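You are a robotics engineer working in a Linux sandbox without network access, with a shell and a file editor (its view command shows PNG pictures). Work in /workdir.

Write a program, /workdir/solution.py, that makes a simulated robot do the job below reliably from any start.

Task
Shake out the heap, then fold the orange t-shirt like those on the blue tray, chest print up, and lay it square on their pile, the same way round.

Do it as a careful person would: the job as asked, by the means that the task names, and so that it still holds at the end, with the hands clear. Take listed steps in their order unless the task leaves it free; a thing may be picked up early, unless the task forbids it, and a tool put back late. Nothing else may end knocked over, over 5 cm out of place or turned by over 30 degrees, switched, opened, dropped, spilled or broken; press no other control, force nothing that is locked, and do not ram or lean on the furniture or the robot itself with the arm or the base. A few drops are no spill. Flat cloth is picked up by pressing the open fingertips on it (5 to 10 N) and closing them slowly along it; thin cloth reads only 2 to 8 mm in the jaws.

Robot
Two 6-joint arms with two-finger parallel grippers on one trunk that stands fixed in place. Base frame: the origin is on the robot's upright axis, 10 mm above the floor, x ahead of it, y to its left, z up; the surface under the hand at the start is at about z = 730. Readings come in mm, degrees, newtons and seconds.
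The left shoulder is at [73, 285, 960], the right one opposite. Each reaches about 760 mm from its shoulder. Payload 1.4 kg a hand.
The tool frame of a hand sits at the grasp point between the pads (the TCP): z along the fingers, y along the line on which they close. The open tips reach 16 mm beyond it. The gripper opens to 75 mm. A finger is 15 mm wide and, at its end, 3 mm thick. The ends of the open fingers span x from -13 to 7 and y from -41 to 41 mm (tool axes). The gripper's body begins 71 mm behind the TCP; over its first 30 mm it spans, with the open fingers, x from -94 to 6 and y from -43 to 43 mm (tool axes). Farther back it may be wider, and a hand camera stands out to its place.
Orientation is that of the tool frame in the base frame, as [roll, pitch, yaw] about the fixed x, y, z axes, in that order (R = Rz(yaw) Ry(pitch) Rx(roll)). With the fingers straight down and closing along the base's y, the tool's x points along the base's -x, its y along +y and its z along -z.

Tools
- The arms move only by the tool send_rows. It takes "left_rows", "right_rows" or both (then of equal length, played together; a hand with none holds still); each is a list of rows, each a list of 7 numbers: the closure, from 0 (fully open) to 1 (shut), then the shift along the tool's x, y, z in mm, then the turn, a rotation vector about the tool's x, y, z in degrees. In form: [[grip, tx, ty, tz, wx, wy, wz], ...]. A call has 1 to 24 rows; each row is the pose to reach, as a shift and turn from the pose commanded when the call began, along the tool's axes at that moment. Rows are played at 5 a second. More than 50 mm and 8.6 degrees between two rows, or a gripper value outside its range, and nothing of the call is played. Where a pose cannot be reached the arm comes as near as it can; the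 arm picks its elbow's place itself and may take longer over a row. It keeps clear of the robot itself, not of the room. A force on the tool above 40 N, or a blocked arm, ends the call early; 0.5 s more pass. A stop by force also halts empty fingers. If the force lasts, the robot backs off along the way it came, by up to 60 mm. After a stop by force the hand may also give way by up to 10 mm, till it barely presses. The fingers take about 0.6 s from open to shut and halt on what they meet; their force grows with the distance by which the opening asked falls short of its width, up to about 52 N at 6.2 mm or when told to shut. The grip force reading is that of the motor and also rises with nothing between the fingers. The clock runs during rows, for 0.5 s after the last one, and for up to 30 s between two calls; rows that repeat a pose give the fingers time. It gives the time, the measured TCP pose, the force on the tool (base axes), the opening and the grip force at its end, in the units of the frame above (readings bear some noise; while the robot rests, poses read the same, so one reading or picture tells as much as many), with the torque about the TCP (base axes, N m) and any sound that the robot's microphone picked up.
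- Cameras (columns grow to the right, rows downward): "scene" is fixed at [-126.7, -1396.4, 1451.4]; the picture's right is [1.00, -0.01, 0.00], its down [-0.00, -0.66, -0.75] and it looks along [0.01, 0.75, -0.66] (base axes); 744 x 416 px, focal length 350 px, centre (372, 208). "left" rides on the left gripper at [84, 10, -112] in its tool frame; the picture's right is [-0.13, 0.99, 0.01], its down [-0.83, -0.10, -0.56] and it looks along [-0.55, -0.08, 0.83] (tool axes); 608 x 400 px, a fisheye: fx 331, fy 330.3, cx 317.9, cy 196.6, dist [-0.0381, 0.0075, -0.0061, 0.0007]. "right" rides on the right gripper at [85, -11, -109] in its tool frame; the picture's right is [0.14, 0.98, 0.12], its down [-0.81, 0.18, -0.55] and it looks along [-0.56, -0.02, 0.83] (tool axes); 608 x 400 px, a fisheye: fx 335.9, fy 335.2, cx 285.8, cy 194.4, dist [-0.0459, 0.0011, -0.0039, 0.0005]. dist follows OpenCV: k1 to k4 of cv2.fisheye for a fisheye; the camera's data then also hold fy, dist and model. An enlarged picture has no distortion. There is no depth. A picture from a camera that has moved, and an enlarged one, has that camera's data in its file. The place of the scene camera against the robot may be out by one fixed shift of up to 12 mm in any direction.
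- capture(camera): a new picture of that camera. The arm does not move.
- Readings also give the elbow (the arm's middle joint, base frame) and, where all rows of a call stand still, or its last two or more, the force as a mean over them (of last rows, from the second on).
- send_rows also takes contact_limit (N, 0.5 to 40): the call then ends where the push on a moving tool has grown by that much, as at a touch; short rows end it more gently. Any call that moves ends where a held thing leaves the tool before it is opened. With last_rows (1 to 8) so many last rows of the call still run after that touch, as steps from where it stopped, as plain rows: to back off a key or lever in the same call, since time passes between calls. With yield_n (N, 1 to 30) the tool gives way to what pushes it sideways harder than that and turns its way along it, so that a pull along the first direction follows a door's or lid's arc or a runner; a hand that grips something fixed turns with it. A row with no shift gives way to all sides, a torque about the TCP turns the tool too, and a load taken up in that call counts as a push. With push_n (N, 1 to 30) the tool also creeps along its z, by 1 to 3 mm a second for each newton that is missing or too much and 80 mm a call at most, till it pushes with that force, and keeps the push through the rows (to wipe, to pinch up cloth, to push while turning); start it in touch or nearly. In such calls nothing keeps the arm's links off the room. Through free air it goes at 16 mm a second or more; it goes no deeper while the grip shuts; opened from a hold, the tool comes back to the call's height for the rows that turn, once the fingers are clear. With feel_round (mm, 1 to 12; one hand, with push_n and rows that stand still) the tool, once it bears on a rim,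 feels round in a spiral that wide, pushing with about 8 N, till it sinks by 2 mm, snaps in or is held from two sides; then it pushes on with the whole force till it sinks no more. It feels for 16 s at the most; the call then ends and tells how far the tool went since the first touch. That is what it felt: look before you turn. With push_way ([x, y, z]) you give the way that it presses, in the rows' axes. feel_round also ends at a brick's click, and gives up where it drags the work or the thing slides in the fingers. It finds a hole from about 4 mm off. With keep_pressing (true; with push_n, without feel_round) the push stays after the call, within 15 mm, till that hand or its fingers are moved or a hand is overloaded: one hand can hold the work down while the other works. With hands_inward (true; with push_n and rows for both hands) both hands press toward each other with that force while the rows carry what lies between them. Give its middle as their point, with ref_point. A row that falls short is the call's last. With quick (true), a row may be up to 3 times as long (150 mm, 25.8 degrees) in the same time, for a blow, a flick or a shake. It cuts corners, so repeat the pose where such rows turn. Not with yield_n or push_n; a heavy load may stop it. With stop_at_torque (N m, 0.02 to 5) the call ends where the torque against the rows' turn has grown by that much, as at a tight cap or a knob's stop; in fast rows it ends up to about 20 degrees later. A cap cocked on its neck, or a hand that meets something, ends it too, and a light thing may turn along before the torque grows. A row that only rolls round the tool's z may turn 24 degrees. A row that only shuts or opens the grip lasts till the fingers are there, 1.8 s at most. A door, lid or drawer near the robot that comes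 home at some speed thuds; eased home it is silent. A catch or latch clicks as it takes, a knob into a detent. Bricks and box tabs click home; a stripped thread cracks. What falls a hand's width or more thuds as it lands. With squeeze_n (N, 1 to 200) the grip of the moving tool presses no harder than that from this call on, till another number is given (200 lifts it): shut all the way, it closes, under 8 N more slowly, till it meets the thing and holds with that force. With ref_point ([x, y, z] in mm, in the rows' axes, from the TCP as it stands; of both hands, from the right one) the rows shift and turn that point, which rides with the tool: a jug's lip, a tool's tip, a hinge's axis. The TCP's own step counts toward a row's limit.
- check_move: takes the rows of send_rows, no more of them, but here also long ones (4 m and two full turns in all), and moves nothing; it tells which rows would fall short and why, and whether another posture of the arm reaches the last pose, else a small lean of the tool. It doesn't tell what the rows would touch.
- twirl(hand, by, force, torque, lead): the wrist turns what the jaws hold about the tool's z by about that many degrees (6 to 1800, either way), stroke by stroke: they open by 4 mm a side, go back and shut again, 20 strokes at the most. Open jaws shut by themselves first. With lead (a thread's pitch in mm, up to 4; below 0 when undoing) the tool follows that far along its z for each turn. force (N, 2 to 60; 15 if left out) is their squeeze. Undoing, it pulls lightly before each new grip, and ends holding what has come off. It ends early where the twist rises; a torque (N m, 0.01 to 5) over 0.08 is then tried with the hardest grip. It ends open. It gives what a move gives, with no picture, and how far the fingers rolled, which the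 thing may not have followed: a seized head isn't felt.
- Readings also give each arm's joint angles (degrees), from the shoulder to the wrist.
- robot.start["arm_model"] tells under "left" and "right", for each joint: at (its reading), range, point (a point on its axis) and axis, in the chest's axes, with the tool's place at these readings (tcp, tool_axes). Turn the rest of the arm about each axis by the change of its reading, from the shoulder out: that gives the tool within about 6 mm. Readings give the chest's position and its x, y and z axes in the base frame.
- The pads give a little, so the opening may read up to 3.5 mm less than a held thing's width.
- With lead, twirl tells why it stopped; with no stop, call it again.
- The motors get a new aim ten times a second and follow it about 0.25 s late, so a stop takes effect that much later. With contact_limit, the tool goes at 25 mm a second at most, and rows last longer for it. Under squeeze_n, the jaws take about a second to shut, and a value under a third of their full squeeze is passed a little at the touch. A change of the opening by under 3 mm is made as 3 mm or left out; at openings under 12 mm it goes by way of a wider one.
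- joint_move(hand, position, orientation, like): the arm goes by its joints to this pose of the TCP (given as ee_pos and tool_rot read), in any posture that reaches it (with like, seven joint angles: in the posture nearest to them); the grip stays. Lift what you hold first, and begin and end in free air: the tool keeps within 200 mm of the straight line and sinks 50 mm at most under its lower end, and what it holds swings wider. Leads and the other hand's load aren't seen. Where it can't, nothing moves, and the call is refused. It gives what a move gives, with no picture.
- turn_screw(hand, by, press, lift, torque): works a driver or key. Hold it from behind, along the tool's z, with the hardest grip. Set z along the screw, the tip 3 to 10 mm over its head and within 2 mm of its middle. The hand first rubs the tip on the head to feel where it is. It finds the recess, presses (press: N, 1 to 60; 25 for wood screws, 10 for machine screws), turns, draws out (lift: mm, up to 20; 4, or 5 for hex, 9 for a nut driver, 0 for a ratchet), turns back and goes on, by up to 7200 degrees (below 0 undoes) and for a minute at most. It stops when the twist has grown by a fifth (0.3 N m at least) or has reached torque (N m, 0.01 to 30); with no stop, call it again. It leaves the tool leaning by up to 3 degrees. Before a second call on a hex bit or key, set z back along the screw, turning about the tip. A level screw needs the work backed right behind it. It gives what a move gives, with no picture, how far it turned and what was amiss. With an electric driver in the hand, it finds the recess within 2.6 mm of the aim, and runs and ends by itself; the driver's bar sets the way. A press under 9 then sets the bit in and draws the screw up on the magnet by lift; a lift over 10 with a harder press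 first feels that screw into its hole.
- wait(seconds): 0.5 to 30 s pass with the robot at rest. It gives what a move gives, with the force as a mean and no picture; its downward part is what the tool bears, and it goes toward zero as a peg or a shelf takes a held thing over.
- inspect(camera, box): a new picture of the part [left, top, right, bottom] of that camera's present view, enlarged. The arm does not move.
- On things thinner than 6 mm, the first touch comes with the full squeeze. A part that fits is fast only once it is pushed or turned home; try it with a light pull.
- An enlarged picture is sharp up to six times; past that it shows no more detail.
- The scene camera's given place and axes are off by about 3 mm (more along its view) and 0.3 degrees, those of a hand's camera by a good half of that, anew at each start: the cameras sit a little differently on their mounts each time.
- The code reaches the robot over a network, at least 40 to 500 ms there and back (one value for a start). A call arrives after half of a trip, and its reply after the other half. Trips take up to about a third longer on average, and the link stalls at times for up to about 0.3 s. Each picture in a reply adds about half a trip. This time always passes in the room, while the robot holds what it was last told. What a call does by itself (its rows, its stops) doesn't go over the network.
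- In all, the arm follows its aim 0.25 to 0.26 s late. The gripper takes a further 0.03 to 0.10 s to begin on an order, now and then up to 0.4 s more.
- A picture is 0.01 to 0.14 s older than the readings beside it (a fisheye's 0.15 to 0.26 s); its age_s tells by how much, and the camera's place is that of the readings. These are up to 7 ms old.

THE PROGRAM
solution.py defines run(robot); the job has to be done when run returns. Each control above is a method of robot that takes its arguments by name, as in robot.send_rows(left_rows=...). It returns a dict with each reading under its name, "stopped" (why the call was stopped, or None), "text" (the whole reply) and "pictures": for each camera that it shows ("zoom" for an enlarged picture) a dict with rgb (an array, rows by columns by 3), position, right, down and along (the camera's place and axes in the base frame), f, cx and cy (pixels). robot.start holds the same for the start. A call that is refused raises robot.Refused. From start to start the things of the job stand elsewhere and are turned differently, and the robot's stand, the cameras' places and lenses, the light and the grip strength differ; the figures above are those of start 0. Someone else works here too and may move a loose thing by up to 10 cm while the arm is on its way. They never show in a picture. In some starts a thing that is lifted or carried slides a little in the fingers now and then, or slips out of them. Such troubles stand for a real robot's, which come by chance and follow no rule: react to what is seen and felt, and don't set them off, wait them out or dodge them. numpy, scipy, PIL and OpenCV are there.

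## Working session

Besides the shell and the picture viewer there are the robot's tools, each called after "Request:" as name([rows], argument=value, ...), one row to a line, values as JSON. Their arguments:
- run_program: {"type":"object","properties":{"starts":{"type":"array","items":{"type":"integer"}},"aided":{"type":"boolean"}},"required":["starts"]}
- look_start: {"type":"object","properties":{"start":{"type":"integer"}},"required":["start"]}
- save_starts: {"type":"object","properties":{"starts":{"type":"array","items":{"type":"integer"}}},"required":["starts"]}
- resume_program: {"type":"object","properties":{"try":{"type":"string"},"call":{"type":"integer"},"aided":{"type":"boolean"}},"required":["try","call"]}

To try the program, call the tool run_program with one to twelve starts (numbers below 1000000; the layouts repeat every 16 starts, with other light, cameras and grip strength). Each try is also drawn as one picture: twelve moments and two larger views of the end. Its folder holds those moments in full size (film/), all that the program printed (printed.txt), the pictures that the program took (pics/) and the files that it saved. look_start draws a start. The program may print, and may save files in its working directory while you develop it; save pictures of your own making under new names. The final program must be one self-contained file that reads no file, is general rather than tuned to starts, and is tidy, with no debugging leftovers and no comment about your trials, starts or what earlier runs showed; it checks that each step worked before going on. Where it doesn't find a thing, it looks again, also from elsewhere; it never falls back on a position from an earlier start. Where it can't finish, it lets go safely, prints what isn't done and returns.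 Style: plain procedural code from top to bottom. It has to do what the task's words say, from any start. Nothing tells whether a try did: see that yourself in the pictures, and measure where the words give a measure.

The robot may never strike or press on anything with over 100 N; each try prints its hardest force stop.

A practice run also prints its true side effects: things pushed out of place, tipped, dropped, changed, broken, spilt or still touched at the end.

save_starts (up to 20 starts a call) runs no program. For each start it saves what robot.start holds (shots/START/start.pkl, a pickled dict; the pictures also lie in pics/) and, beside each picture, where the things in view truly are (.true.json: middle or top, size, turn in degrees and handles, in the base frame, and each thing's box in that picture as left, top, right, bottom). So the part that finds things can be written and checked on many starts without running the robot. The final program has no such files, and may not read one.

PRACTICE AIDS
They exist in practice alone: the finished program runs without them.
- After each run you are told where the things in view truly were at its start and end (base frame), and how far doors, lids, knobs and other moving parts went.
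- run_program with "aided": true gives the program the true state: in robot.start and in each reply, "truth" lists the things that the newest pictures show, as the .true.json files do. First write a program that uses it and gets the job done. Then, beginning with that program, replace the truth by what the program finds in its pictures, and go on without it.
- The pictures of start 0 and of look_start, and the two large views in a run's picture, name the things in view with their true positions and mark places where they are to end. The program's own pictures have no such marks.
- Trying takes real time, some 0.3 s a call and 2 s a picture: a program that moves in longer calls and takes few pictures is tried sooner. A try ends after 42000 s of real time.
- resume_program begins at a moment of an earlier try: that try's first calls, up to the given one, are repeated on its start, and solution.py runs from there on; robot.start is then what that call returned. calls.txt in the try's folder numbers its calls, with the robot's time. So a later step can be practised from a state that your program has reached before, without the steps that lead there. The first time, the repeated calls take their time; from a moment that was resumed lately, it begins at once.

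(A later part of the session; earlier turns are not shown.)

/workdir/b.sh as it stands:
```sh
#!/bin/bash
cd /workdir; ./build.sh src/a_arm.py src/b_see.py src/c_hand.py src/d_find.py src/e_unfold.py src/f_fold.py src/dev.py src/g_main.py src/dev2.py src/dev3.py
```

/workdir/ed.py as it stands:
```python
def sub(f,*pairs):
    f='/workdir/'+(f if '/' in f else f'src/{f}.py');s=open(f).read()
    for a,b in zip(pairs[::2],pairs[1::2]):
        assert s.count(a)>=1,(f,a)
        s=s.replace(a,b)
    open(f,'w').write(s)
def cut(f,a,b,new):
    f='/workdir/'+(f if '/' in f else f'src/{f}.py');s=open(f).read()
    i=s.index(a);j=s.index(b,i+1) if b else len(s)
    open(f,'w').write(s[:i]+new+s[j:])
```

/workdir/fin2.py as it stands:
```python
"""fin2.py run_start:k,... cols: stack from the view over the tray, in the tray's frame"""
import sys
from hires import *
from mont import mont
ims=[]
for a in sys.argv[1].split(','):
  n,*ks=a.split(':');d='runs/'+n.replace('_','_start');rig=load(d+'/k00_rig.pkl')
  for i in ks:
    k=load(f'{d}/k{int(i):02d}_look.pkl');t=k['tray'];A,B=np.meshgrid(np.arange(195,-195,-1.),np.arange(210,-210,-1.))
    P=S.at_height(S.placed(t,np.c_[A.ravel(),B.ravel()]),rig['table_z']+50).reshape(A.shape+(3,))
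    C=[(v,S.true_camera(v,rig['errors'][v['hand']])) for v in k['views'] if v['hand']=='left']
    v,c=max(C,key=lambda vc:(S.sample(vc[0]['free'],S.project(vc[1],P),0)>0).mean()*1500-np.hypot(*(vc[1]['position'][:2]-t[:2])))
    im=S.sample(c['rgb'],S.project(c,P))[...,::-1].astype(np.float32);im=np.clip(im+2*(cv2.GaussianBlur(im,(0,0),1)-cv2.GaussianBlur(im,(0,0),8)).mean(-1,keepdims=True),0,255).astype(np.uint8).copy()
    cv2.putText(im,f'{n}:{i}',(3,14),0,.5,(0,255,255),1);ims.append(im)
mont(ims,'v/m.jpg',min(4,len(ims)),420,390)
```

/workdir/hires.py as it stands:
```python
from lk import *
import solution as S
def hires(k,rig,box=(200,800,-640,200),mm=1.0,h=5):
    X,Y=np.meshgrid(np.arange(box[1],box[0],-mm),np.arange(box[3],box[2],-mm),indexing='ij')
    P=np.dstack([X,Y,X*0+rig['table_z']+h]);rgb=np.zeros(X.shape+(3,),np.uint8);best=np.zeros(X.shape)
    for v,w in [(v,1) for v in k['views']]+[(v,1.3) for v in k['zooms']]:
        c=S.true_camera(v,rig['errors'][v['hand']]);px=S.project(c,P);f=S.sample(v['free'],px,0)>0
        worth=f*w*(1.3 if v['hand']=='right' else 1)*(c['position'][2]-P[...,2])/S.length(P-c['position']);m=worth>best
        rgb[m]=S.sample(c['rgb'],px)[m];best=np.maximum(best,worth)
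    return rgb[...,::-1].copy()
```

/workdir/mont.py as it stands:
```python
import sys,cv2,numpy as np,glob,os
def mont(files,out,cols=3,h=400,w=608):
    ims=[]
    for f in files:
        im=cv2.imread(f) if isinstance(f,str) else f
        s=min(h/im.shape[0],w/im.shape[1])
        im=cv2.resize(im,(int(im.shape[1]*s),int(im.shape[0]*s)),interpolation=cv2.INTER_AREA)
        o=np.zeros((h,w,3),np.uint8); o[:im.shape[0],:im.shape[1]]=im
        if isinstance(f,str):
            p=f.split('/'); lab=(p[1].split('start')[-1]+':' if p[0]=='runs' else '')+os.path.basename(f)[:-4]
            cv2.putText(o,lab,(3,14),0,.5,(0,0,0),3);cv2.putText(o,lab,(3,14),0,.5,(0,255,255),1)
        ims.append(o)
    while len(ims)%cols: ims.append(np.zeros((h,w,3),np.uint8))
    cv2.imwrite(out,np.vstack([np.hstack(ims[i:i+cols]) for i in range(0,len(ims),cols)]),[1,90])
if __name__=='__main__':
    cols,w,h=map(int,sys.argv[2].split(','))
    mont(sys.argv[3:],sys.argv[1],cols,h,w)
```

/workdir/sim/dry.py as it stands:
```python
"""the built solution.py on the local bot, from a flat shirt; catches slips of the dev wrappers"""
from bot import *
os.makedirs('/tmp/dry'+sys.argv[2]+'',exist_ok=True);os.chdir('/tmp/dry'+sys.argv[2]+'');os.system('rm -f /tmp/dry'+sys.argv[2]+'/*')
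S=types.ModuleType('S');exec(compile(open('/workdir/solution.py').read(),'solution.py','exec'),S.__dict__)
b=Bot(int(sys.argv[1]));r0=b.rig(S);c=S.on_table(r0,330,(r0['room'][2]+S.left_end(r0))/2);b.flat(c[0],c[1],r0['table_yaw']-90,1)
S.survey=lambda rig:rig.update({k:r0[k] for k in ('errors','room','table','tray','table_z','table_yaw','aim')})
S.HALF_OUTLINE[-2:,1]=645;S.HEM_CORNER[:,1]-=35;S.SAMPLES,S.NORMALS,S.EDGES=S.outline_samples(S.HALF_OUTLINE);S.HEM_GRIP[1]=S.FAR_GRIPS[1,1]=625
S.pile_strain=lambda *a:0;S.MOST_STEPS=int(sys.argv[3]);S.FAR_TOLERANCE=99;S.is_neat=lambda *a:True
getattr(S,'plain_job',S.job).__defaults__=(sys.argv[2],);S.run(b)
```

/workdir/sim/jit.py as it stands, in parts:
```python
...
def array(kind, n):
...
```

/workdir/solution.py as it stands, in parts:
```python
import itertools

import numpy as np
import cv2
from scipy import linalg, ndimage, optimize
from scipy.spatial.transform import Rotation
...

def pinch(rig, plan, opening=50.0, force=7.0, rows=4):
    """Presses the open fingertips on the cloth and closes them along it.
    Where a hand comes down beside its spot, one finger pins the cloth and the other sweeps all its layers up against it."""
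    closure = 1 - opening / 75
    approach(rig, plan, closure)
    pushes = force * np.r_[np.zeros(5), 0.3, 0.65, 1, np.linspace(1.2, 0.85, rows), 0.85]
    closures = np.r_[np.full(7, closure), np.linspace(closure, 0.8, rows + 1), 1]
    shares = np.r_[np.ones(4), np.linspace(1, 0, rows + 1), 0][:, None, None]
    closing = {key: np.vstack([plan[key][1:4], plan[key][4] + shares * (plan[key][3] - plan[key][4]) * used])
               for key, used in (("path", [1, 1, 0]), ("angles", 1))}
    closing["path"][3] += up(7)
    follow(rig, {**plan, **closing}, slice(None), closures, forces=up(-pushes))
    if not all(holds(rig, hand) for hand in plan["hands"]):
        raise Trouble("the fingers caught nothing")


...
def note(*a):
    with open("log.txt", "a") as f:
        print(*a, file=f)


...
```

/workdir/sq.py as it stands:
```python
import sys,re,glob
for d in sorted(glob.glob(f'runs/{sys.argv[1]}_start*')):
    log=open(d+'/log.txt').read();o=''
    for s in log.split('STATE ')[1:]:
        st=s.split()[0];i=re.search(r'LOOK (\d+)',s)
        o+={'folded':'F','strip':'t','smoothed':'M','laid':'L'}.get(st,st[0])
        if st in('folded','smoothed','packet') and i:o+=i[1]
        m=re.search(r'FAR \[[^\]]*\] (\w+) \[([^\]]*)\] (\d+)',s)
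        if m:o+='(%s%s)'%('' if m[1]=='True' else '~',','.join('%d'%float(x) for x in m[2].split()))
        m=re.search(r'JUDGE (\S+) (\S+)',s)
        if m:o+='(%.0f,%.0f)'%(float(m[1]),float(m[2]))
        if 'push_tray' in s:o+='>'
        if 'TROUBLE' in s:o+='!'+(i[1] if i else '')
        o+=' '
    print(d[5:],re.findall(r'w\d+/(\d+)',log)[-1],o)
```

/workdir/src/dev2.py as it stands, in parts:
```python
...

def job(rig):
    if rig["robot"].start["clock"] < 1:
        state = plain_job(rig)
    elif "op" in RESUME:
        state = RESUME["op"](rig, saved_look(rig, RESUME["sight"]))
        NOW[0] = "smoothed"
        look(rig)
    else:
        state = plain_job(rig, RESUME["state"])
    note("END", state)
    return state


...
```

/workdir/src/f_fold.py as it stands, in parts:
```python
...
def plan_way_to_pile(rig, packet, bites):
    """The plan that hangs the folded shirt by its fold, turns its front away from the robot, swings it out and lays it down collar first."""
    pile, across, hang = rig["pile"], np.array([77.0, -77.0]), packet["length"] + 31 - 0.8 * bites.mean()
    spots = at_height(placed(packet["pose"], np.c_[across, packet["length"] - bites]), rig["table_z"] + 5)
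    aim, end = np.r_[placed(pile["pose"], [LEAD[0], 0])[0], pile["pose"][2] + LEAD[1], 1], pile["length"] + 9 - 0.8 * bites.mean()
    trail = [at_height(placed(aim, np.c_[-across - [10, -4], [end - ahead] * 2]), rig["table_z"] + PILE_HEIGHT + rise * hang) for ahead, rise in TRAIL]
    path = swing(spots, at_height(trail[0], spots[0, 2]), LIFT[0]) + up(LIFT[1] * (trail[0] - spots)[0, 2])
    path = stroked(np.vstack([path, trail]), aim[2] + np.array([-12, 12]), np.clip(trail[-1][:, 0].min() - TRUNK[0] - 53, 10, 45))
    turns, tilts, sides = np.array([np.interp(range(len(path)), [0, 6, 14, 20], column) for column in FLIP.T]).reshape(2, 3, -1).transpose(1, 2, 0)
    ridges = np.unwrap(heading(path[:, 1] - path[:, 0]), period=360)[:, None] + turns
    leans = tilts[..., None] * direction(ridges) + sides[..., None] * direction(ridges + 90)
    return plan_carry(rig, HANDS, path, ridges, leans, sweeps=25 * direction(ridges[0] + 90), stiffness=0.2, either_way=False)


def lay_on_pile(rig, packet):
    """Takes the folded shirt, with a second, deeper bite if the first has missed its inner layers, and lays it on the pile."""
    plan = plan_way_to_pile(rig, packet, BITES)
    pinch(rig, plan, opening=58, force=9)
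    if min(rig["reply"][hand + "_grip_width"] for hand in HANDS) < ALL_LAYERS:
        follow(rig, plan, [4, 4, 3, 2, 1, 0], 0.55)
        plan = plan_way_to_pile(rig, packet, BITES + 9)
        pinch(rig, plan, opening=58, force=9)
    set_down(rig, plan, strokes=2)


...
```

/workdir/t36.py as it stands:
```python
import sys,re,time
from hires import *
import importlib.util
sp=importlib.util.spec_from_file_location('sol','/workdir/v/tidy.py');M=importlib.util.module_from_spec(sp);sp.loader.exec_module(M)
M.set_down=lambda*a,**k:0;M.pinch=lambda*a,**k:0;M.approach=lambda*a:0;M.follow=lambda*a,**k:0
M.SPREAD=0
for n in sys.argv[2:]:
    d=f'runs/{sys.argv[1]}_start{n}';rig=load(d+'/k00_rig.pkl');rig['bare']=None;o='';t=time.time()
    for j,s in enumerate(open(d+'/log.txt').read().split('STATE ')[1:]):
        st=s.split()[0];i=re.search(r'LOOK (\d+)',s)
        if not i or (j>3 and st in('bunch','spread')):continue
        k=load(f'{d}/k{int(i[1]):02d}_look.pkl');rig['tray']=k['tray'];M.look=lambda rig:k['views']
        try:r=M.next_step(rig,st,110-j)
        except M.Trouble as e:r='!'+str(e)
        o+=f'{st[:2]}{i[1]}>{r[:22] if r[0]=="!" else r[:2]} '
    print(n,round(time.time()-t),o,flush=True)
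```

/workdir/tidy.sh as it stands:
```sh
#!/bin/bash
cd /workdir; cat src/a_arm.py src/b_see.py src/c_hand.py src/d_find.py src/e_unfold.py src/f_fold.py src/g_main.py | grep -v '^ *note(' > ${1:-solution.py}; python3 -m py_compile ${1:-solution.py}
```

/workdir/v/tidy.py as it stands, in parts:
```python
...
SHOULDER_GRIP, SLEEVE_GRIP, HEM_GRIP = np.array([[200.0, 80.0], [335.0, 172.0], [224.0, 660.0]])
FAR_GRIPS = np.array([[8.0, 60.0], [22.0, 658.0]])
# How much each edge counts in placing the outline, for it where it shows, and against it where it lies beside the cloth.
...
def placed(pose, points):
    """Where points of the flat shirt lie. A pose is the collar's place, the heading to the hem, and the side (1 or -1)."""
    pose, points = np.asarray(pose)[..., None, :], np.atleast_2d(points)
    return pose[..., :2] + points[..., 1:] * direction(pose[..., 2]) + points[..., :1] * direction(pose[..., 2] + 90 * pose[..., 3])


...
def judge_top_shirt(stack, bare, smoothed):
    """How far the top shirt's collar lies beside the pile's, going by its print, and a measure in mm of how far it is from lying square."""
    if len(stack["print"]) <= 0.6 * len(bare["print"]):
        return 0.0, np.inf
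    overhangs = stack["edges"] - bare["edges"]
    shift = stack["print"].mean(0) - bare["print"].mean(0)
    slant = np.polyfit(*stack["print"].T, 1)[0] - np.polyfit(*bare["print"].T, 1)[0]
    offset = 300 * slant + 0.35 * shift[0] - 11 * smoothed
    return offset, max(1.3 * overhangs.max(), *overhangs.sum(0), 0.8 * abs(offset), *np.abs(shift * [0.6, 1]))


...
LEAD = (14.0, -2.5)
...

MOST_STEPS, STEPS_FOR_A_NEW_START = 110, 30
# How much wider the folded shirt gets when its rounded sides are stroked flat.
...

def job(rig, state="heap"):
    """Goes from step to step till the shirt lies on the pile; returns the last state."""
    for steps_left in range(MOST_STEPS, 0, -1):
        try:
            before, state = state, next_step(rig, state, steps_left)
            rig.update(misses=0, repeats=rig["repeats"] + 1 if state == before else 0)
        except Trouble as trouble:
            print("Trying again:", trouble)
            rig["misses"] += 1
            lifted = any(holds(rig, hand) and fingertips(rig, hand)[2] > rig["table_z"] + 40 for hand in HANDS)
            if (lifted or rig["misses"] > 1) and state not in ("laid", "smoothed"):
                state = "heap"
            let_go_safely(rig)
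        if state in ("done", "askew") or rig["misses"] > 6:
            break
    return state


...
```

```bash
cd /workdir; for r in 041 042; do grep -E "n13|n24|SQUARE|JUDGE|TEXT" runs/${r}_start68/log.txt | cut -c1-200; done; python3 fin2.py 041_68:1,042_68:1,035_68:11
```

```text
[361.9 +4.5 w47/52] send_rows n13 Q  l: [ 357.5 -104.9  764.3] F[-0.5  1.1  9.1] g4.2/55.4 r: [530.6 -96.  756.6] F[2.7 1.1 8. ] g6.0/48.5
[370.0 +4.3 w43/120] send_rows n13 Q  l: [ 356.5 -111.1  764.5] F[-0.7  0.6  9.9] g4.5/40.2 r: [ 527.8 -105.4  755.9] F[-3.2 -1.3  7.3] g6.0/51.5
[376.3 +6.3 w97/217] send_rows n24 Q  l: [356.5 366.  814.5] F[0.6 0.2 1.6] g36.5/0.1 r: [314.  206.4 822.4] F[-0.6 -0.4  0.6] g36.0/0.2
SQUARE [15.2 -0.5 22.8  5.3] [ 11.3 -29.4] 5.1 788 826
JUDGE 30.7599326882651 29.67845304536027
[361.6 +4.5 w44/49] send_rows n13 Q  l: [ 359.3 -112.2  765.2] F[-0.3  0.3  9.8] g6.0/49.3 r: [ 529.2 -101.5  756.1] F[-1.5 -0.8  7.1] g6.5/46.7
[367.5 +5.9 w124/173] send_rows n24 Q  l: [359.1 367.7 817.6] F[ 0.8 -0.8  0.5] g36.0/0.1 r: [312.7 206.3 822.2] F[-0.1 -1.6  1.2] g35.8/0.1
SQUARE [13.1 -3.4 19.6  8.2] [  3.6 -25.2] 2.6 836 826
JUDGE 15.088196746819458 27.785466746984703
```

View /workdir/v/m.jpg

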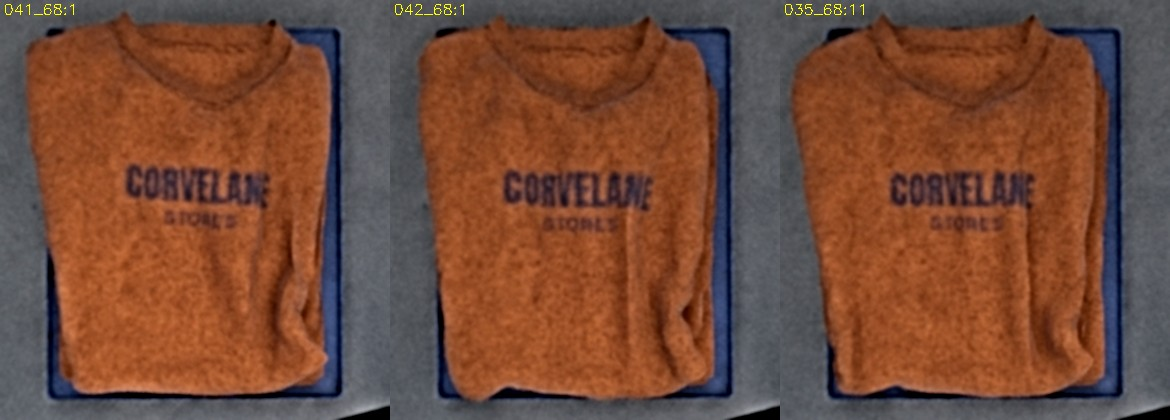

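```bash
cd /workdir && cat > t41.py <<'E'
import re,glob,sys,numpy as np
A=[]
for d in sorted(glob.glob(f'runs/{sys.argv[1]}_start*')):
    log=open(d+'/log.txt').read();m=re.search(r'PILE \[[^\]]*\] \(np.float64\(([\d.]+)\), np.float64\(([\d.]+)\)',log);L,W=float(m[1]),float(m[2]);v={}
    for s in log.split('STATE ')[1:]:
        st=s.split()[0];m=re.search(r'NEAT \[[^\]]*\] (\d+) (\d+)',s)
        if m:v[st]=int(m[1]),int(m[2])
        if 'PLAN lay_on' in s:v['g']=float(re.findall(r'n13 Q  l:.*?g([\d.]+)/',s[s.index('PLAN lay_on'):])[-1]);v['new']=1
        m=re.search(r'SQUARE \[([^\]]*)\] \[([^\]]*)\] (\S+)',s)
        if m:
            v[st]=np.array((m[1]+' '+m[2]+' '+m[3]).split(),float)
            if st=='smoothed' and v.pop('new',0):
                print(d[-2:],'pile%d strip%d packet%3d w%3d g%.1f'%(L,v['strip'][0],v['packet'][0]-L,v['packet'][1]-W,v['g']),'L',*['%3d'%x for x in v['laid']],' M',*['%3d'%x for x in v[st]])
                if v['g']>4.9:A.append(np.r_[L,v['strip'][0],v['packet'][0]-L,v['packet'][1]-W,v['laid'],v[st]])
A=np.array(A);np.set_printoptions(precision=1,suppress=True,linewidth=200);print(A.mean(0));print(A.std(0))
X=np.c_[np.ones(len(A)),A[:,0]-341,A[:,1]-666,A[:,2]]
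for j in(13,14,16):c=np.linalg.lstsq(X,A[:,j],rcond=None)[0];print(j,c.round(2).tolist(),(A[:,j]-X@c).std().round(1))
E
python3 t41.py 035; python3 t41.py 034 | tail -5
```

```text
68 pile345 strip666 packet  8 w  4 g4.2 L  29  -2  20   5  -3 -25   0  M  30  -2  19   2  -6 -22   1
68 pile345 strip663 packet -5 w  1 g1.8 L  26  14  28   5  47 -15   0  M  25  22  26  -4  67 -16   6
50 pile339 strip660 packet -1 w 17 g4.0 L  34  17  15  27  22   1   0  M  31  23  10  19  27   3   2
50 pile339 strip676 packet  3 w -3 g6.0 L   8   8  -1  21  11  32   3  M  11  25  -3  21  31  37   5Traceback (most recent call last):
  File "/workdir/t41.py", line 8, in <module>
    if 'PLAN lay_on' in s:v['g']=float(re.findall(r'n13 Q  l:.*?g([\d.]+)/',s[s.index('PLAN lay_on'):])[-1]);v['new']=1
                                       ~~~~~~~~~~~~~~~~~~~~~~~~~~~~~~~~~~~~~~~~~~~~~~~~~~~~~~~~~~~~~~~~^^^^
IndexError: list index out of range
Traceback (most recent call last):
  File "/workdir/t41.py", line 8, in <module>
    if 'PLAN lay_on' in s:v['g']=float(re.findall(r'n13 Q  l:.*?g([\d.]+)/',s[s.index('PLAN lay_on'):])[-1]);v['new']=1
                                       ~~~~~~~~~~~~~~~~~~~~~~~~~~~~~~~~~~~~~~~~~~~~~~~~~~~~~~~~~~~~~~~~^^^^
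IndexError: list index out of range
```

```bash
cd /workdir && sed -i "s/v\['g'\]=float(re.findall(.*;v\['new'\]/v['g']=min(map(float,re.findall(r' l:.*?g([\\\\d.]+)\/',s[s.index('PLAN lay_on'):])));v['new']/" t41.py && python3 t41.py 035; python3 t41.py 034 | tail -5; sed -n 538,552p runs/035_start68/log.txt | tail -7 | cut -c1-150
```

```text
68 pile345 strip666 packet  8 w  4 g4.2 L  29  -2  20   5  -3 -25   0  M  30  -2  19   2  -6 -22   1
68 pile345 strip663 packet -5 w  1 g1.8 L  26  14  28   5  47 -15   0  M  25  22  26  -4  67 -16   6
68 pile345 strip666 packet -5 w  0 g3.0 L  35  19  24  -1  17 -27   3  M  38  20  24  -5  18 -27   4
68 pile345 strip654 packet-11 w  5 g6.0 L  -2  -2  16   9  -6 -22   1  M   3  -2  10   5  -3 -15   2
69 pile346 strip664 packet-12 w-10 g5.9 L  -5   0   4  15   4  -4   1  M  -6  -2   2   8   6   0   0
70 pile337 strip660 packet -6 w  5 g6.2 L  -7   9  10   5  17  -9   1  M  -5   7  10  -2  22 -10   4
71 pile338 strip661 packet-15 w  8 g6.6 L  10  -2  -2  15  -2   0  -4  M  13  -2  -6   7  -2   2  -1
72 pile341 strip660 packet -5 w  5 g6.1 L  15  -3  12  10  -5 -12   3  M  17  -4  12   0   1 -14   2
72 pile341 strip658 packet  2 w  8 g8.0 L   3  -2  34   8   7 -23   0  M  11   0  29   1  12 -24   1
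72 pile341 strip663 packet -8 w 11 g3.6 L  15  10  19   6  26  -5   3  M  21  10  18   0  26  -8   4
73 pile339 strip660 packet -2 w  5 g5.9 L   6   1  10   6   6 -12   4  M   8   1   9   3   9 -11   2
74 pile341 strip655 packet-14 w  5 g5.5 L  -7   5   3   3  17  -8   2  M  -7   7   3  -4  20  -8   3
75 pile341 strip661 packet -2 w  3 g6.1 L   5  -2  -2  22  -9 -12   0  M  10   5  -8  16  -6  -7   0
76 pile338 strip666 packet -3 w  2 g6.1 L  -3   1  15   2   8 -15   1  M   2   8  11  -2   9 -11   2
77 pile340 strip661 packet-13 w  0 g7.4 L   1   0  -3  11  15   3   2  M   8   0  -4   3   7   3   1
78 pile339 strip669 packet -1 w 20 g5.3 L  18   4  -1  17 -12  -3   0  M  23   3  -5  12 -11   1   1
78 pile339 strip666 packet -5 w 17 g5.9 L   2   2   6  11   9  -2   2  M   4   5   5   9   9  -1   2
79 pile340 strip674 packet -3 w  6 g6.2 L  -6  16  15   7  16  -9   4  M  -8  16  15   0  22  -9   4
[340.9 662.1  -6.9   6.1   2.3   2.    8.5  10.6   4.7  -9.5   1.7   5.4   2.9   6.2   4.2   7.   -7.7   1.9]
[ 2.4  5.2  5.3  6.9  7.9  5.4 10.   5.4 10.   7.6  2.1  9.5  5.5 10.   5.8 10.1  7.7  1.6]
13 [12.39, 0.74, -0.48, 1.16] 8.1
14 [5.91, 0.66, 0.26, 0.09] 5.5
16 [-11.94, -0.66, 0.85, -1.09] 4.7
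[340.4 663.5 -18.8  -5.7  18.5  14.    9.8  20.6  10.5  -1.    0.2  20.7  16.4   7.   15.8  14.5   1.    2.5]
[ 1.7  6.4 67.3 55.3 12.1  6.8  9.1  7.1 10.  13.7  2.9 11.3  6.9  9.7  6.4 10.4 14.   2.1]
13 [5.12, 1.17, -1.15, 0.01] 6.7
14 [16.46, 0.49, 0.09, 0.01] 6.2
16 [4.51, -0.34, 1.68, -0.02] 9.4
PLAN lay_on_pile 31 -3.0 4 108 [ 336.1 -114.2  736.7  490.1 -113.6  736.7] [  4.1  20.4 -12.4   8.3   1.3 -11.4] [296.7 388.4 797.1 251.3 207.3 797.1]
[1359.6 +5.7 w2/6584] send_rows n8 Q  l: [329.9 -83.7 935.1] F[-0.2  0.2  1.6] g58.5/0.1 r: [498.7 -94.4 924.2] F[6.  2.5 0.9] g58.2/0.0
[1364.3 +4.7 w50/6634] send_rows n17 Q  l: [ 326.1 -117.7  764.6] F[0.  0.7 9.6] g3.0/55.1 r: [503.4 -98.5 755.9] F[5.9 4.1 9. ] g7.0/43.9
[1370.2 +5.9 w81/6715] send_rows n24 Q  l: [333.3 376.7 816.3] F[ 1.1 -0.1  0.4] g35.5/0.1 r: [294.9 205.6 824.1] F[-0.1 -2.4  1. ] g36.0/0.0
[1372.4 +2.2 w16/6731] send_rows n7 Q  l: [314.2 405.1 991.2] F[-0.6 -0.8 -2.1] g35.5/0.1 r: [246.1 189.1 983.7] F[ 1.   3.1 -0.2] g36.0/0.0
STATE laid [519.5 351.3   7.9   1. ] calls 725
[1376.2 +3.8 w2/6733] send_rows n15 Q  l: [ 502.6  306.1 1179.5] F[-2.   1.5 -2.3] g0.0/19.7 r: [ 505.1 -305.8 1177. ] F[2.9 0.9 2.4] g0.0/30.0
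```

```bash
cd /workdir && export OMP_NUM_THREADS=1 && python3 - <<'E'
from ed import *
sub('f_fold','''    aim, end = np.r_[placed(pile["pose"], [LEAD[0], 0])[0], pile["pose"][2] + LEAD[1], 1], pile["length"] + 9 - 0.8 * bites.mean()
''','''    aim = np.r_[placed(pile["pose"], [LEAD[0], 0])[0], pile["pose"][2] + LEAD[1], 1]
    end = hang - 16 + (pile["length"] - packet["length"]) / 2
''','BITES + 9','BITES + 10')
sub('g_main','def job(rig, state="heap"):','def job(rig):','''    for steps_left in range(MOST_STEPS''','''    state = "heap"
    for steps_left in range(MOST_STEPS''','= 110, 30','= 125, 30')
E
./b.sh; ./tidy.sh v/tidy.py; sed -i "s/^M.SPREAD=0//; s/rig\['bare'\]=None;/rig['bare']=None;rig['bare_heights']=[];/" t36.py; python3 t36.py 035 69 78; cp -r src old/src_ctx13b
```

```text
69 15 he1>bu bu2>bu bu3>bu bu4>bu fo13>st st14>st st15>pa pa16>pa pa17>la la18>sm sm19>do sm20>do sm21>do 
78 22 he1>bu bu2>sp sp3>bu bu4>sp fo7>st st8>st st9>pa pa10>pa pa11>la la12>sm sm13>bu fo24>sp fo26>st st27>st st28>pa pa29>la la30>sm sm31>do 
```

Request:
run_program(starts=[80,81,82,83,84,85,86,87,88,89,90,91])

```text
start 80: the simulator could not run this start; take another

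start 81: the simulator could not run this start; take another

start 82: the program ran to its end; ended at 434 s after 299 calls; force stops 0; side effects: none; picture: runs/043_start82/film.png
truly, at the start (base frame, mm): orange t-shirt middle [443.0, -206.0, 769.0], its own corners (two of the hem, then the upper outer ends) [[455.0, -157.0, 747.0], [428.0, -265.0, 750.0], [264.0, -199.0, 738.0], [533.0, -177.0, 738.0]], the middle of its top edge [370.0, -287.0, 739.0], 17% lying open; folded orange t-shirt middle [454.0, 377.0, 769.0]; folded orange t-shirt middle [447.0, 373.0, 750.0]; shirt tray middle [453.0, 373.0, 743.0], turned -101.0 degrees
truly, at the end (base frame, mm): orange t-shirt middle [441.0, 385.0, 785.0], its own corners (two of the hem, then the upper outer ends) [[596.0, 433.0, 777.0], [551.0, 306.0, 785.0], [527.0, 422.0, 786.0], [515.0, 330.0, 785.0]], the middle of its top edge [619.0, 334.0, 781.0], 29% lying open; folded orange t-shirt middle [459.0, 384.0, 766.0]; folded orange t-shirt middle [452.0, 380.0, 749.0]; shirt tray middle [458.0, 380.0, 743.0], turned -105.0 degrees
The shirt is folded and lies on the pile.

start 83: the simulator could not run this start; take another

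start 84: the simulator could not run this start; take another

start 85: the program ran to its end; ended at 540 s after 351 calls; force stops 0; side effects: none; picture: runs/043_start85/film.png
truly, at the start (base frame, mm): orange t-shirt middle [385.0, -303.0, 770.0], its own corners (two of the hem, then the upper outer ends) [[320.0, -363.0, 732.0], [351.0, -338.0, 732.0], [438.0, -392.0, 732.0], [382.0, -371.0, 732.0]], the middle of its top edge [446.0, -244.0, 773.0], 12% lying open; folded orange t-shirt middle [512.0, 331.0, 763.0]; folded orange t-shirt middle [507.0, 324.0, 744.0]; shirt tray middle [513.0, 327.0, 737.0], turned -80.0 degrees
truly, at the end (base frame, mm): orange t-shirt middle [491.0, 325.0, 779.0], its own corners (two of the hem, then the upper outer ends) [[610.0, 446.0, 772.0], [631.0, 296.0, 774.0], [571.0, 390.0, 780.0], [560.0, 326.0, 778.0]], the middle of its top edge [669.0, 360.0, 773.0], 27% lying open; folded orange t-shirt middle [505.0, 325.0, 760.0]; folded orange t-shirt middle [501.0, 318.0, 743.0]
The shirt is folded and lies on the pile.

start 86: the simulator could not run this start; take another

start 87: the simulator could not run this start; take another

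start 88: the simulator could not run this start; take another

start 89: the simulator could not run this start; take another

start 90: the simulator could not run this start; take another

start 91: the simulator could not run this start; take another
```

```bash
cd /workdir; ls -d runs/043*; for d in runs/043*; do echo $d $(ls $d | wc -l); done; python3 sq.py 043 2>&1 | cut -c1-300; free -m; df -h /workdir /tmp | tail -2; uptime
```

```text
runs/043_start80
runs/043_start81
runs/043_start82
runs/043_start83
runs/043_start84
runs/043_start85
runs/043_start86
runs/043_start87
runs/043_start88
runs/043_start89
runs/043_start90
runs/043_start91
runs/043_start80 20
runs/043_start81 21
runs/043_start82 24
runs/043_start83 21
runs/043_start84 20
runs/043_start85 27
runs/043_start86 20
runs/043_start87 20
runs/043_start88 21
runs/043_start89 22
runs/043_start90 21
runs/043_start91 19
043_start80 3322 h b b s b s b s b b s b s b b 
043_start81 3297 h b b s b s s s F9(118,130) t t p12> p13 L(-28,34) M15(-18,22)> 
043_start82 2945 h b b s b s s F8(129,139) t t p11> p12 L(29,29) M14(8,19)> 
043_start83 3381 h b b s b b b b s b s s s F14(131,140) t t 
043_start84 3390 h b b b s b s s s s b s b s s 
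043_start85 3342 h b b s b s s s s F10(116,128) t t p13> p14 L(18,21) M16(3,14)> 
043_start86 3320 h b s!3 s b s b s s F10(132,140) t t p13> p14 L(10,31) 
043_start87 3369 h b b s b s s s F9(130,126) t t p12> p13 L(3,15) M15(-1,12) 
043_start88 3392 h b s b s b b s b s s s s s s F16(128,136) 
043_start89 3401 h b b s b s s F8(124,137) t t p11> p12> p13 L(23,27) M15(13,20)> 
043_start90 3347 h b b s b s s F8(~130,94) s s b s s b s b 
043_start91 3373 h b b s s s b s b b s b s b b 
               total        used        free      shared  buff/cache   available
Mem:            3983         353        3490          13         385        3630
Swap:              0           0           0
/dev/vda        252G   12G   70G  15% /
/dev/vda        252G   12G   70G  15% /
 21:28:00 up  2:14,  0 users,  load average: 0.06, 0.13, 0.12
```

```bash
cd /workdir && ls -la --time-style=full-iso runs/043_start80 | cut -c24-100 | tail -7; for d in runs/043*; do echo $d $(date -r $d/log.txt +%T) $(date -r $d/solution.py +%T) $(tail -2 $d/printed.txt 2>/dev/null | cut -c1-200); done; tail -2 runs/043_start87/log.txt | cut -c1-150; grep -E "TROUBLE|TEXT" runs/043*/log.txt | cut -c1-250; python3 t41.py 043
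```

```text
ent 2829081 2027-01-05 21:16:27.702177550 +0000 k13_look.pkl
ent 2812271 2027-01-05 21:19:11.431298406 +0000 k14_look.pkl
ent 2822135 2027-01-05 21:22:14.996437598 +0000 k15_look.pkl
ent   23261 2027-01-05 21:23:58.857524672 +0000 log.txt
ent   12288 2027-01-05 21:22:14.903871261 +0000 pics
ent       0 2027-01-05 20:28:35.709365805 +0000 printed.txt
ent   83761 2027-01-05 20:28:35.403256828 +0000 solution.py
runs/043_start80 21:23:58 20:28:35
runs/043_start81 21:23:58 20:29:00
runs/043_start82 21:18:07 20:28:59 The shirt is folded and lies on the pile.
runs/043_start83 21:24:58 20:28:35
runs/043_start84 21:25:06 20:28:34
runs/043_start85 21:24:22 20:28:35 The shirt is folded and lies on the pile.
runs/043_start86 21:24:17 20:28:56 Trying again: the fingers caught nothing
runs/043_start87 21:25:16 20:29:03
runs/043_start88 21:25:09 20:28:35
runs/043_start89 21:25:15 20:28:33
runs/043_start90 21:24:48 20:29:00
runs/043_start91 21:25:14 20:29:00
JUDGE -0.6380077263045667 11.506670736795456
END done
runs/043_start86/log.txt:TROUBLE the fingers caught nothing
nan
nan/workdir/t41.py:15: RuntimeWarning: Mean of empty slice.
  A=np.array(A);np.set_printoptions(precision=1,suppress=True,linewidth=200);print(A.mean(0));print(A.std(0))
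numpy/_core/_methods.py:144: RuntimeWarning: invalid value encountered in scalar divide
  ret = ret.dtype.type(ret / rcount)
numpy/_core/_methods.py:222: RuntimeWarning: Degrees of freedom <= 0 for slice
  ret = _var(a, axis=axis, dtype=dtype, out=out, ddof=ddof,
numpy/_core/_methods.py:180: RuntimeWarning: invalid value encountered in divide
  arrmean = um.true_divide(arrmean, div, out=arrmean,
numpy/_core/_methods.py:214: RuntimeWarning: invalid value encountered in scalar divide
  ret = ret.dtype.type(ret / rcount)
Traceback (most recent call last):
  File "/workdir/t41.py", line 16, in <module>
    X=np.c_[np.ones(len(A)),A[:,0]-341,A[:,1]-666,A[:,2]]
                            ~^^^^^
IndexError: too many indices for array: array is 1-dimensional, but 2 were indexed
```

```bash
cd /workdir && export OMP_NUM_THREADS=1; for n in 81 82 85 86 87 89; do echo == $n; grep -E "^PILE" runs/043_start$n/log.txt | sed 's/np.float64//g' | cut -c1-90; grep -B1 -A7 "PLAN plan_way" runs/043_start$n/log.txt | grep -E "^NEAT| g[0-9]\.[0-9]/[3-9]" | cut -c1-140; grep -E "^SQUARE" runs/043_start$n/log.txt; done; python3 fin2.py 043_81:14:15,043_82:13:14,043_85:15:16,043_87:14:15,043_89:14:15,043_86:15
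```

```text
== 81
PILE [669.6 391.6 195.9   1. ] ((342.59713512097875), (254.68264049503216))
NEAT [ 402.3 -407.7   80.4    1. ] 336 263 1.014 [-132. -132. -129. -130. -130. -130.  126.  131.  132.  134.  133.  129.]
[476.3 +4.8 w106/2841] send_rows n13 Q  l: [ 367.7 -114.2  775.8] F[ 1.8 -0.8  8. ] g9.0/37.3 r: [ 540.  -111.6  758.7] F[0.5 0.5 8.6] g9.9/
[488.4 +3.9 w2/3038] send_rows n15 Q  l: [ 508.9  304.3 1178. ] F[-2.7  1.1 -4.3] g0.0/31.0 r: [ 503.3 -307.3 1176.9] F[-2.1  0.  -2.4] g0.0
[493.6 +5.2 w2/3042] send_rows n17 Q  l: [ 484.4  154.4 1210.1] F[-6.2 -1.7 -5.7] g0.0/30.4 r: [ 474.9 -155.5 1199.9] F[ 5.5 -1.8  4.1] g0.0
SQUARE [11.1 -2.5 14.2 19.7] [29.1 -1.6] -7.4 1070 985
SQUARE [13.2 -3.1  8.  13.9] [25.   4.3] -3.0 978 985
== 82
PILE [618.5 345.2 169.6   1. ] ((341.4682169134101), (260.5904239758472))
NEAT [ 412.3 -419.3   87.8    1. ] 349 272 1.013 [-135. -134. -134. -136. -135. -138. -140.  131.  133.  134.  138.  137.  137.  134.]
[355.2 +4.1 w73/2448] send_rows n16 Q  l: [ 344.1 -108.5  766.4] F[ 0.   0.7 10. ] g7.1/41.5 r: [509.7 -93.6 758.6] F[3.1 2.1 9.1] g6.2/46.7
[366.4 +3.6 w2/2614] send_rows n15 Q  l: [ 510.1  305.  1179.1] F[-2.3  0.5 -1.5] g0.0/31.7 r: [ 505.1 -304.4 1173.2] F[-2.  -0.9 -2.2] g0.0
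[370.7 +4.3 w2/2618] send_rows n17 Q  l: [ 473.2  157.3 1201.5] F[-1.2 -0.7 -3.1] g0.0/31.4 r: [ 474.9 -155.6 1201.4] F[-5.7  2.  -5.1] g0.0
SQUARE [-4.   5.9 16.4 12.4] [  8.6 -17.5] 5.0 858 845
SQUARE [-5.8  3.4 14.7  4. ] [  9.5 -16. ] 3.0 864 845
== 85
PILE [674.7 360.  191.3   1. ] ((341.91694766690284), (255.85543223284753))
NEAT [ 402.5 -389.2   80.2    1. ] 332 254 1.017 [-123. -123. -122. -133. -126. -127.  121.  121.  126.  128.  129.  126.]
[434.8 +3.8 w69/2845] send_rows n13 Q  l: [368.7 -90.3 766.9] F[0.2 0.9 7.9] g6.6/43.9 r: [536.9 -99.7 755.4] F[5.4 2.8 8.6] g6.2/48.6
[446.3 +3.8 w3/2995] send_rows n16 Q  l: [ 512.3  306.4 1184.8] F[-1.4  1.3 -2.4] g0.0/30.4 r: [ 502.  -308.1 1176.9] F[0.3 0.1 0.1] g0.0/34
[450.8 +4.5 w2/2999] send_rows n17 Q  l: [ 480.9  155.7 1206.1] F[-1.6 -1.7 -1.2] g0.0/30.3 r: [ 474.1 -155.3 1199.7] F[-2.7  0.1 -2.8] g0.0
SQUARE [ 1.5 -0.9 13.1  7.5] [  8.9 -12.6] 2.8 886 877
SQUARE [ 3.5 -0.9 10.4 -0.5] [ 11.6 -12.6] 2.0 838 877
== 86
PILE [663.6 385.6 170.8   1. ] ((339.8597372460478), (257.4270860724314))
NEAT [ 414.3 -396.6   83.3    1. ] 333 258 1.025 [-126. -128. -129. -131. -128. -129.  128.  128.  127.  130.  132.  130.]
[479.2 +4.1 w75/3009] send_rows n13 Q  l: [370.2 -80.5 753.2] F[-0.6  1.   9.2] g6.8/38.6 r: [534.5 -91.5 770.1] F[-3.2 -1.6 10. ] g6.8/48.1
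[491.0 +4.0 w2/3183] send_rows n16 Q  l: [ 500.3  302.3 1177.8] F[-1.8  0.8 -1.7] g0.0/45.2 r: [ 507.3 -306.8 1181.8] F[-4.  -1.3 -5.3] g0.0
[495.7 +4.7 w2/3187] send_rows n17 Q  l: [ 474.9  154.8 1199. ] F[ 1.6 -1.1  1.1] g0.0/44.7 r: [ 480.7 -156.5 1205.2] F[-0.1  0.9 -0.1] g0.0
SQUARE [-5.7  5.2 -4.6 24. ] [9.5 8.1] 1.4 845 863
== 87
PILE [722.4 276.7 172.8   1. ] ((340.6396672123033), (261.8477770999201))
NEAT [ 398.6 -389.7   82.3    1. ] 324 264 1.048 [-132. -128. -130. -137. -136. -131.  131.  131.  130.  134.  133.  134.]
[433.9 +4.3 w81/2952] send_rows n13 Q  l: [366.  -85.  749.3] F[-0.5  3.1  9.2] g6.6/45.2 r: [ 522.9 -100.7  754.8] F[2.4 1.  8.7] g7.5/44.6
SQUARE [-0.4  7.5 -8.5 11.4] [ 9.2 10.6] -0.0 741 764
SQUARE [ 1.4  6.8 -9.4  8.6] [11.  11.5] 1.2 753 764
== 89
PILE [685.6 397.6 180.4   1. ] ((338.3688365538439), (254.0586365824222))
NEAT [ 384.6 -387.6   79.5    1. ] 330 266 1.043 [-132. -132. -133. -130. -136. -136.  131.  129.  135.  135.  135.  134.]
[417.4 +4.3 w79/2662] send_rows n13 Q  l: [363.2 -83.9 762.1] F[0.2 2.1 9.3] g7.0/45.1 r: [ 523.9 -102.9  756.6] F[-0.9  0.   9.1] g8.1/42.8
[433.6 +3.8 w2/2935] send_rows n15 Q  l: [ 500.7  308.7 1179.4] F[-0.5  0.5 -1. ] g0.0/42.9 r: [ 501.1 -306.3 1178. ] F[4.7 1.3 4. ] g0.0/0.
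[438.2 +4.6 w2/2939] send_rows n17 Q  l: [ 474.2  157.2 1201.6] F[ 1.4 -0.2 -0.3] g0.0/43.2 r: [ 475.1 -154.4 1201.4] F[-2.5  0.4 -3.1] g0.0
SQUARE [-6.5 14.2 -5.3 20.8] [7.2 8.2] 4.0 1037 988
SQUARE [-4.9 12.9 -7.3 15.1] [11.2  8.6] 3.8 1069 988
```

View /workdir/v/m.jpg

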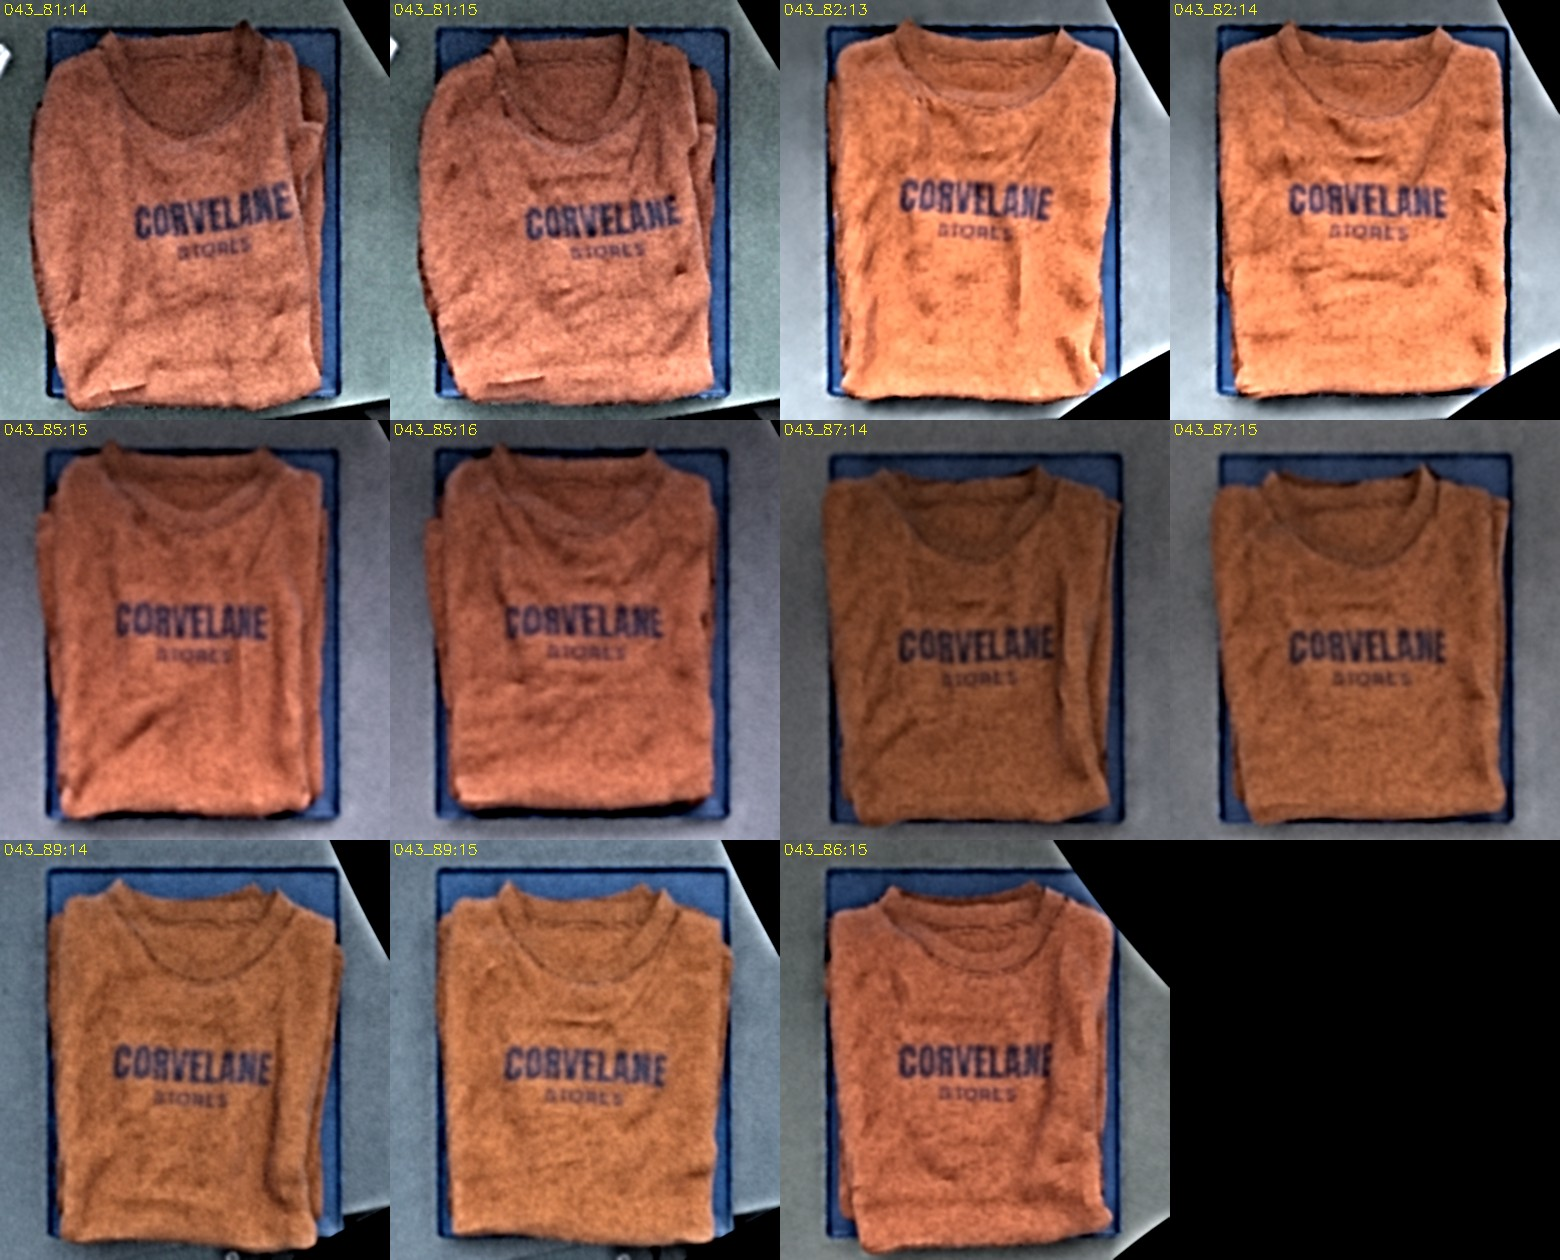

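```bash
cd /workdir && export OMP_NUM_THREADS=1 && python3 - <<'E'
from ed import *
sub('d_find','FAR_GRIPS = np.array([[8.0, 60.0], [22.0, 658.0]])','FAR_GRIPS = np.array([[12.0, 60.0], [20.0, 658.0]])',
'''    offset = 300 * slant''','''    lopsided = shift[0] - (overhangs[1, 0] - overhangs[0, 0]) / 2
    offset = 300 * slant''','*np.abs(shift * [0.6, 1]))','0.85 * abs(lopsided), abs(shift[1]))')
E
./tidy.sh; cp solution.py v/tidy.py; python3 t36.py 043 81 89; python3 - <<'E'
import ast,re,collections
s=open('/workdir/solution.py').read();t=ast.parse(s)
c=collections.Counter(re.findall(r'[A-Za-z_]\w*',s))
names=[n.name for n in t.body if isinstance(n,(ast.FunctionDef,ast.ClassDef))]+[x.id for n in t.body if isinstance(n,ast.Assign) for x in ast.walk(n.targets[0]) if isinstance(x,ast.Name)]
print('unused',[n for n in names if c[n]<2])
for f in t.body:
    if isinstance(f,ast.FunctionDef):
        st={x.id for x in ast.walk(f) if isinstance(x,ast.Name) and isinstance(x.ctx,ast.Store)}|{a.arg for a in f.args.args};ld={x.id for x in ast.walk(f) if isinstance(x,ast.Name) and isinstance(x.ctx,ast.Load)}
        if st-ld-{'_'}:print(f.name,st-ld-{'_'})
        import builtins
        u=ld-st-set(names)-set(dir(builtins))-{'np','cv2','linalg','ndimage','optimize','Rotation','itertools'}-{a.arg for x in ast.walk(f) if isinstance(x,ast.Lambda) for a in x.args.args}
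        if u:print('undefined',f.name,u)
print({k:c[k] for k in('optimize','linalg','note','open','truth')},max(map(len,s.splitlines())),re.findall(r'rows=\w+',s))
E
```

```text
81 10 he1>bu bu2>bu bu3>sp sp4>bu fo9>st st10>st st11>pa pa12>pa pa13>la la14>sm sm15>bu 
89 11 he1>bu bu2>bu bu3>sp sp4>bu fo8>st st9>st st10>pa pa11>pa pa12>pa pa13>la la14>sm sm15>do 
unused []
undefined route {'legs'}
undefined let_go_safely {'trouble'}
undefined shake_with_one_hand {'how'}
undefined carry {'how'}
undefined put_tray_back {'trouble'}
undefined job {'trouble'}
undefined run {'trouble'}
{'optimize': 1, 'linalg': 7, 'note': 0, 'open': 1, 'truth': 0} 157 ['rows=4']
```

```bash
cd /workdir && export OMP_NUM_THREADS=1 && python3 - <<'E'
from ed import *
sub('a_arm','linalg, ndimage, optimize','linalg, ndimage')
sub('c_hand',', force=7.0, rows=4):',', force=7.0):','np.linspace(1.2, 0.85, rows)','np.linspace(1.2, 0.85, 4)','0.8, rows + 1)','0.8, 5)','np.linspace(1, 0, rows + 1)','np.linspace(1, 0, 5)')
sub('a_arm','import itertools\n','''"""Shakes out a heaped t-shirt, folds it like those on the blue tray and lays it on their pile.

The arms are first calibrated on the edges of the table and the tray. After that every step begins with a look from the hands' cameras:
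if the last step came out well the next one follows, otherwise the shirt is shaken out again.
"""
import itertools
''')
E
./tidy.sh; timeout 200 python3 sim/dry.py 1 spread 9 2>&1 | tail -3; sed -n '/^def pinch/,/^def set_down/p' solution.py; cp -r src old/src_ctx13c; cp solution.py old/tidy_a.py; grep -c "note(" solution.py
```

```text
Not done: the shirt is not folded and laid on the pile.
def pinch(rig, plan, opening=50.0, force=7.0):
    """Presses the open fingertips on the cloth and closes them along it.
    Where a hand comes down beside its spot, one finger pins the cloth and the other sweeps all its layers up against it."""
    closure = 1 - opening / 75
    approach(rig, plan, closure)
    pushes = force * np.r_[np.zeros(5), 0.3, 0.65, 1, np.linspace(1.2, 0.85, 4), 0.85]
    closures = np.r_[np.full(7, closure), np.linspace(closure, 0.8, 5), 1]
    shares = np.r_[np.ones(4), np.linspace(1, 0, 5), 0][:, None, None]
    closing = {key: np.vstack([plan[key][1:4], plan[key][4] + shares * (plan[key][3] - plan[key][4]) * used])
               for key, used in (("path", [1, 1, 0]), ("angles", 1))}
    closing["path"][3] += up(7)
    follow(rig, {**plan, **closing}, slice(None), closures, forces=up(-pushes))
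    if not all(holds(rig, hand) for hand in plan["hands"]):
        raise Trouble("the fingers caught nothing")


def set_down(rig, plan, first=5, opening=36.0, strokes=0):
0
```

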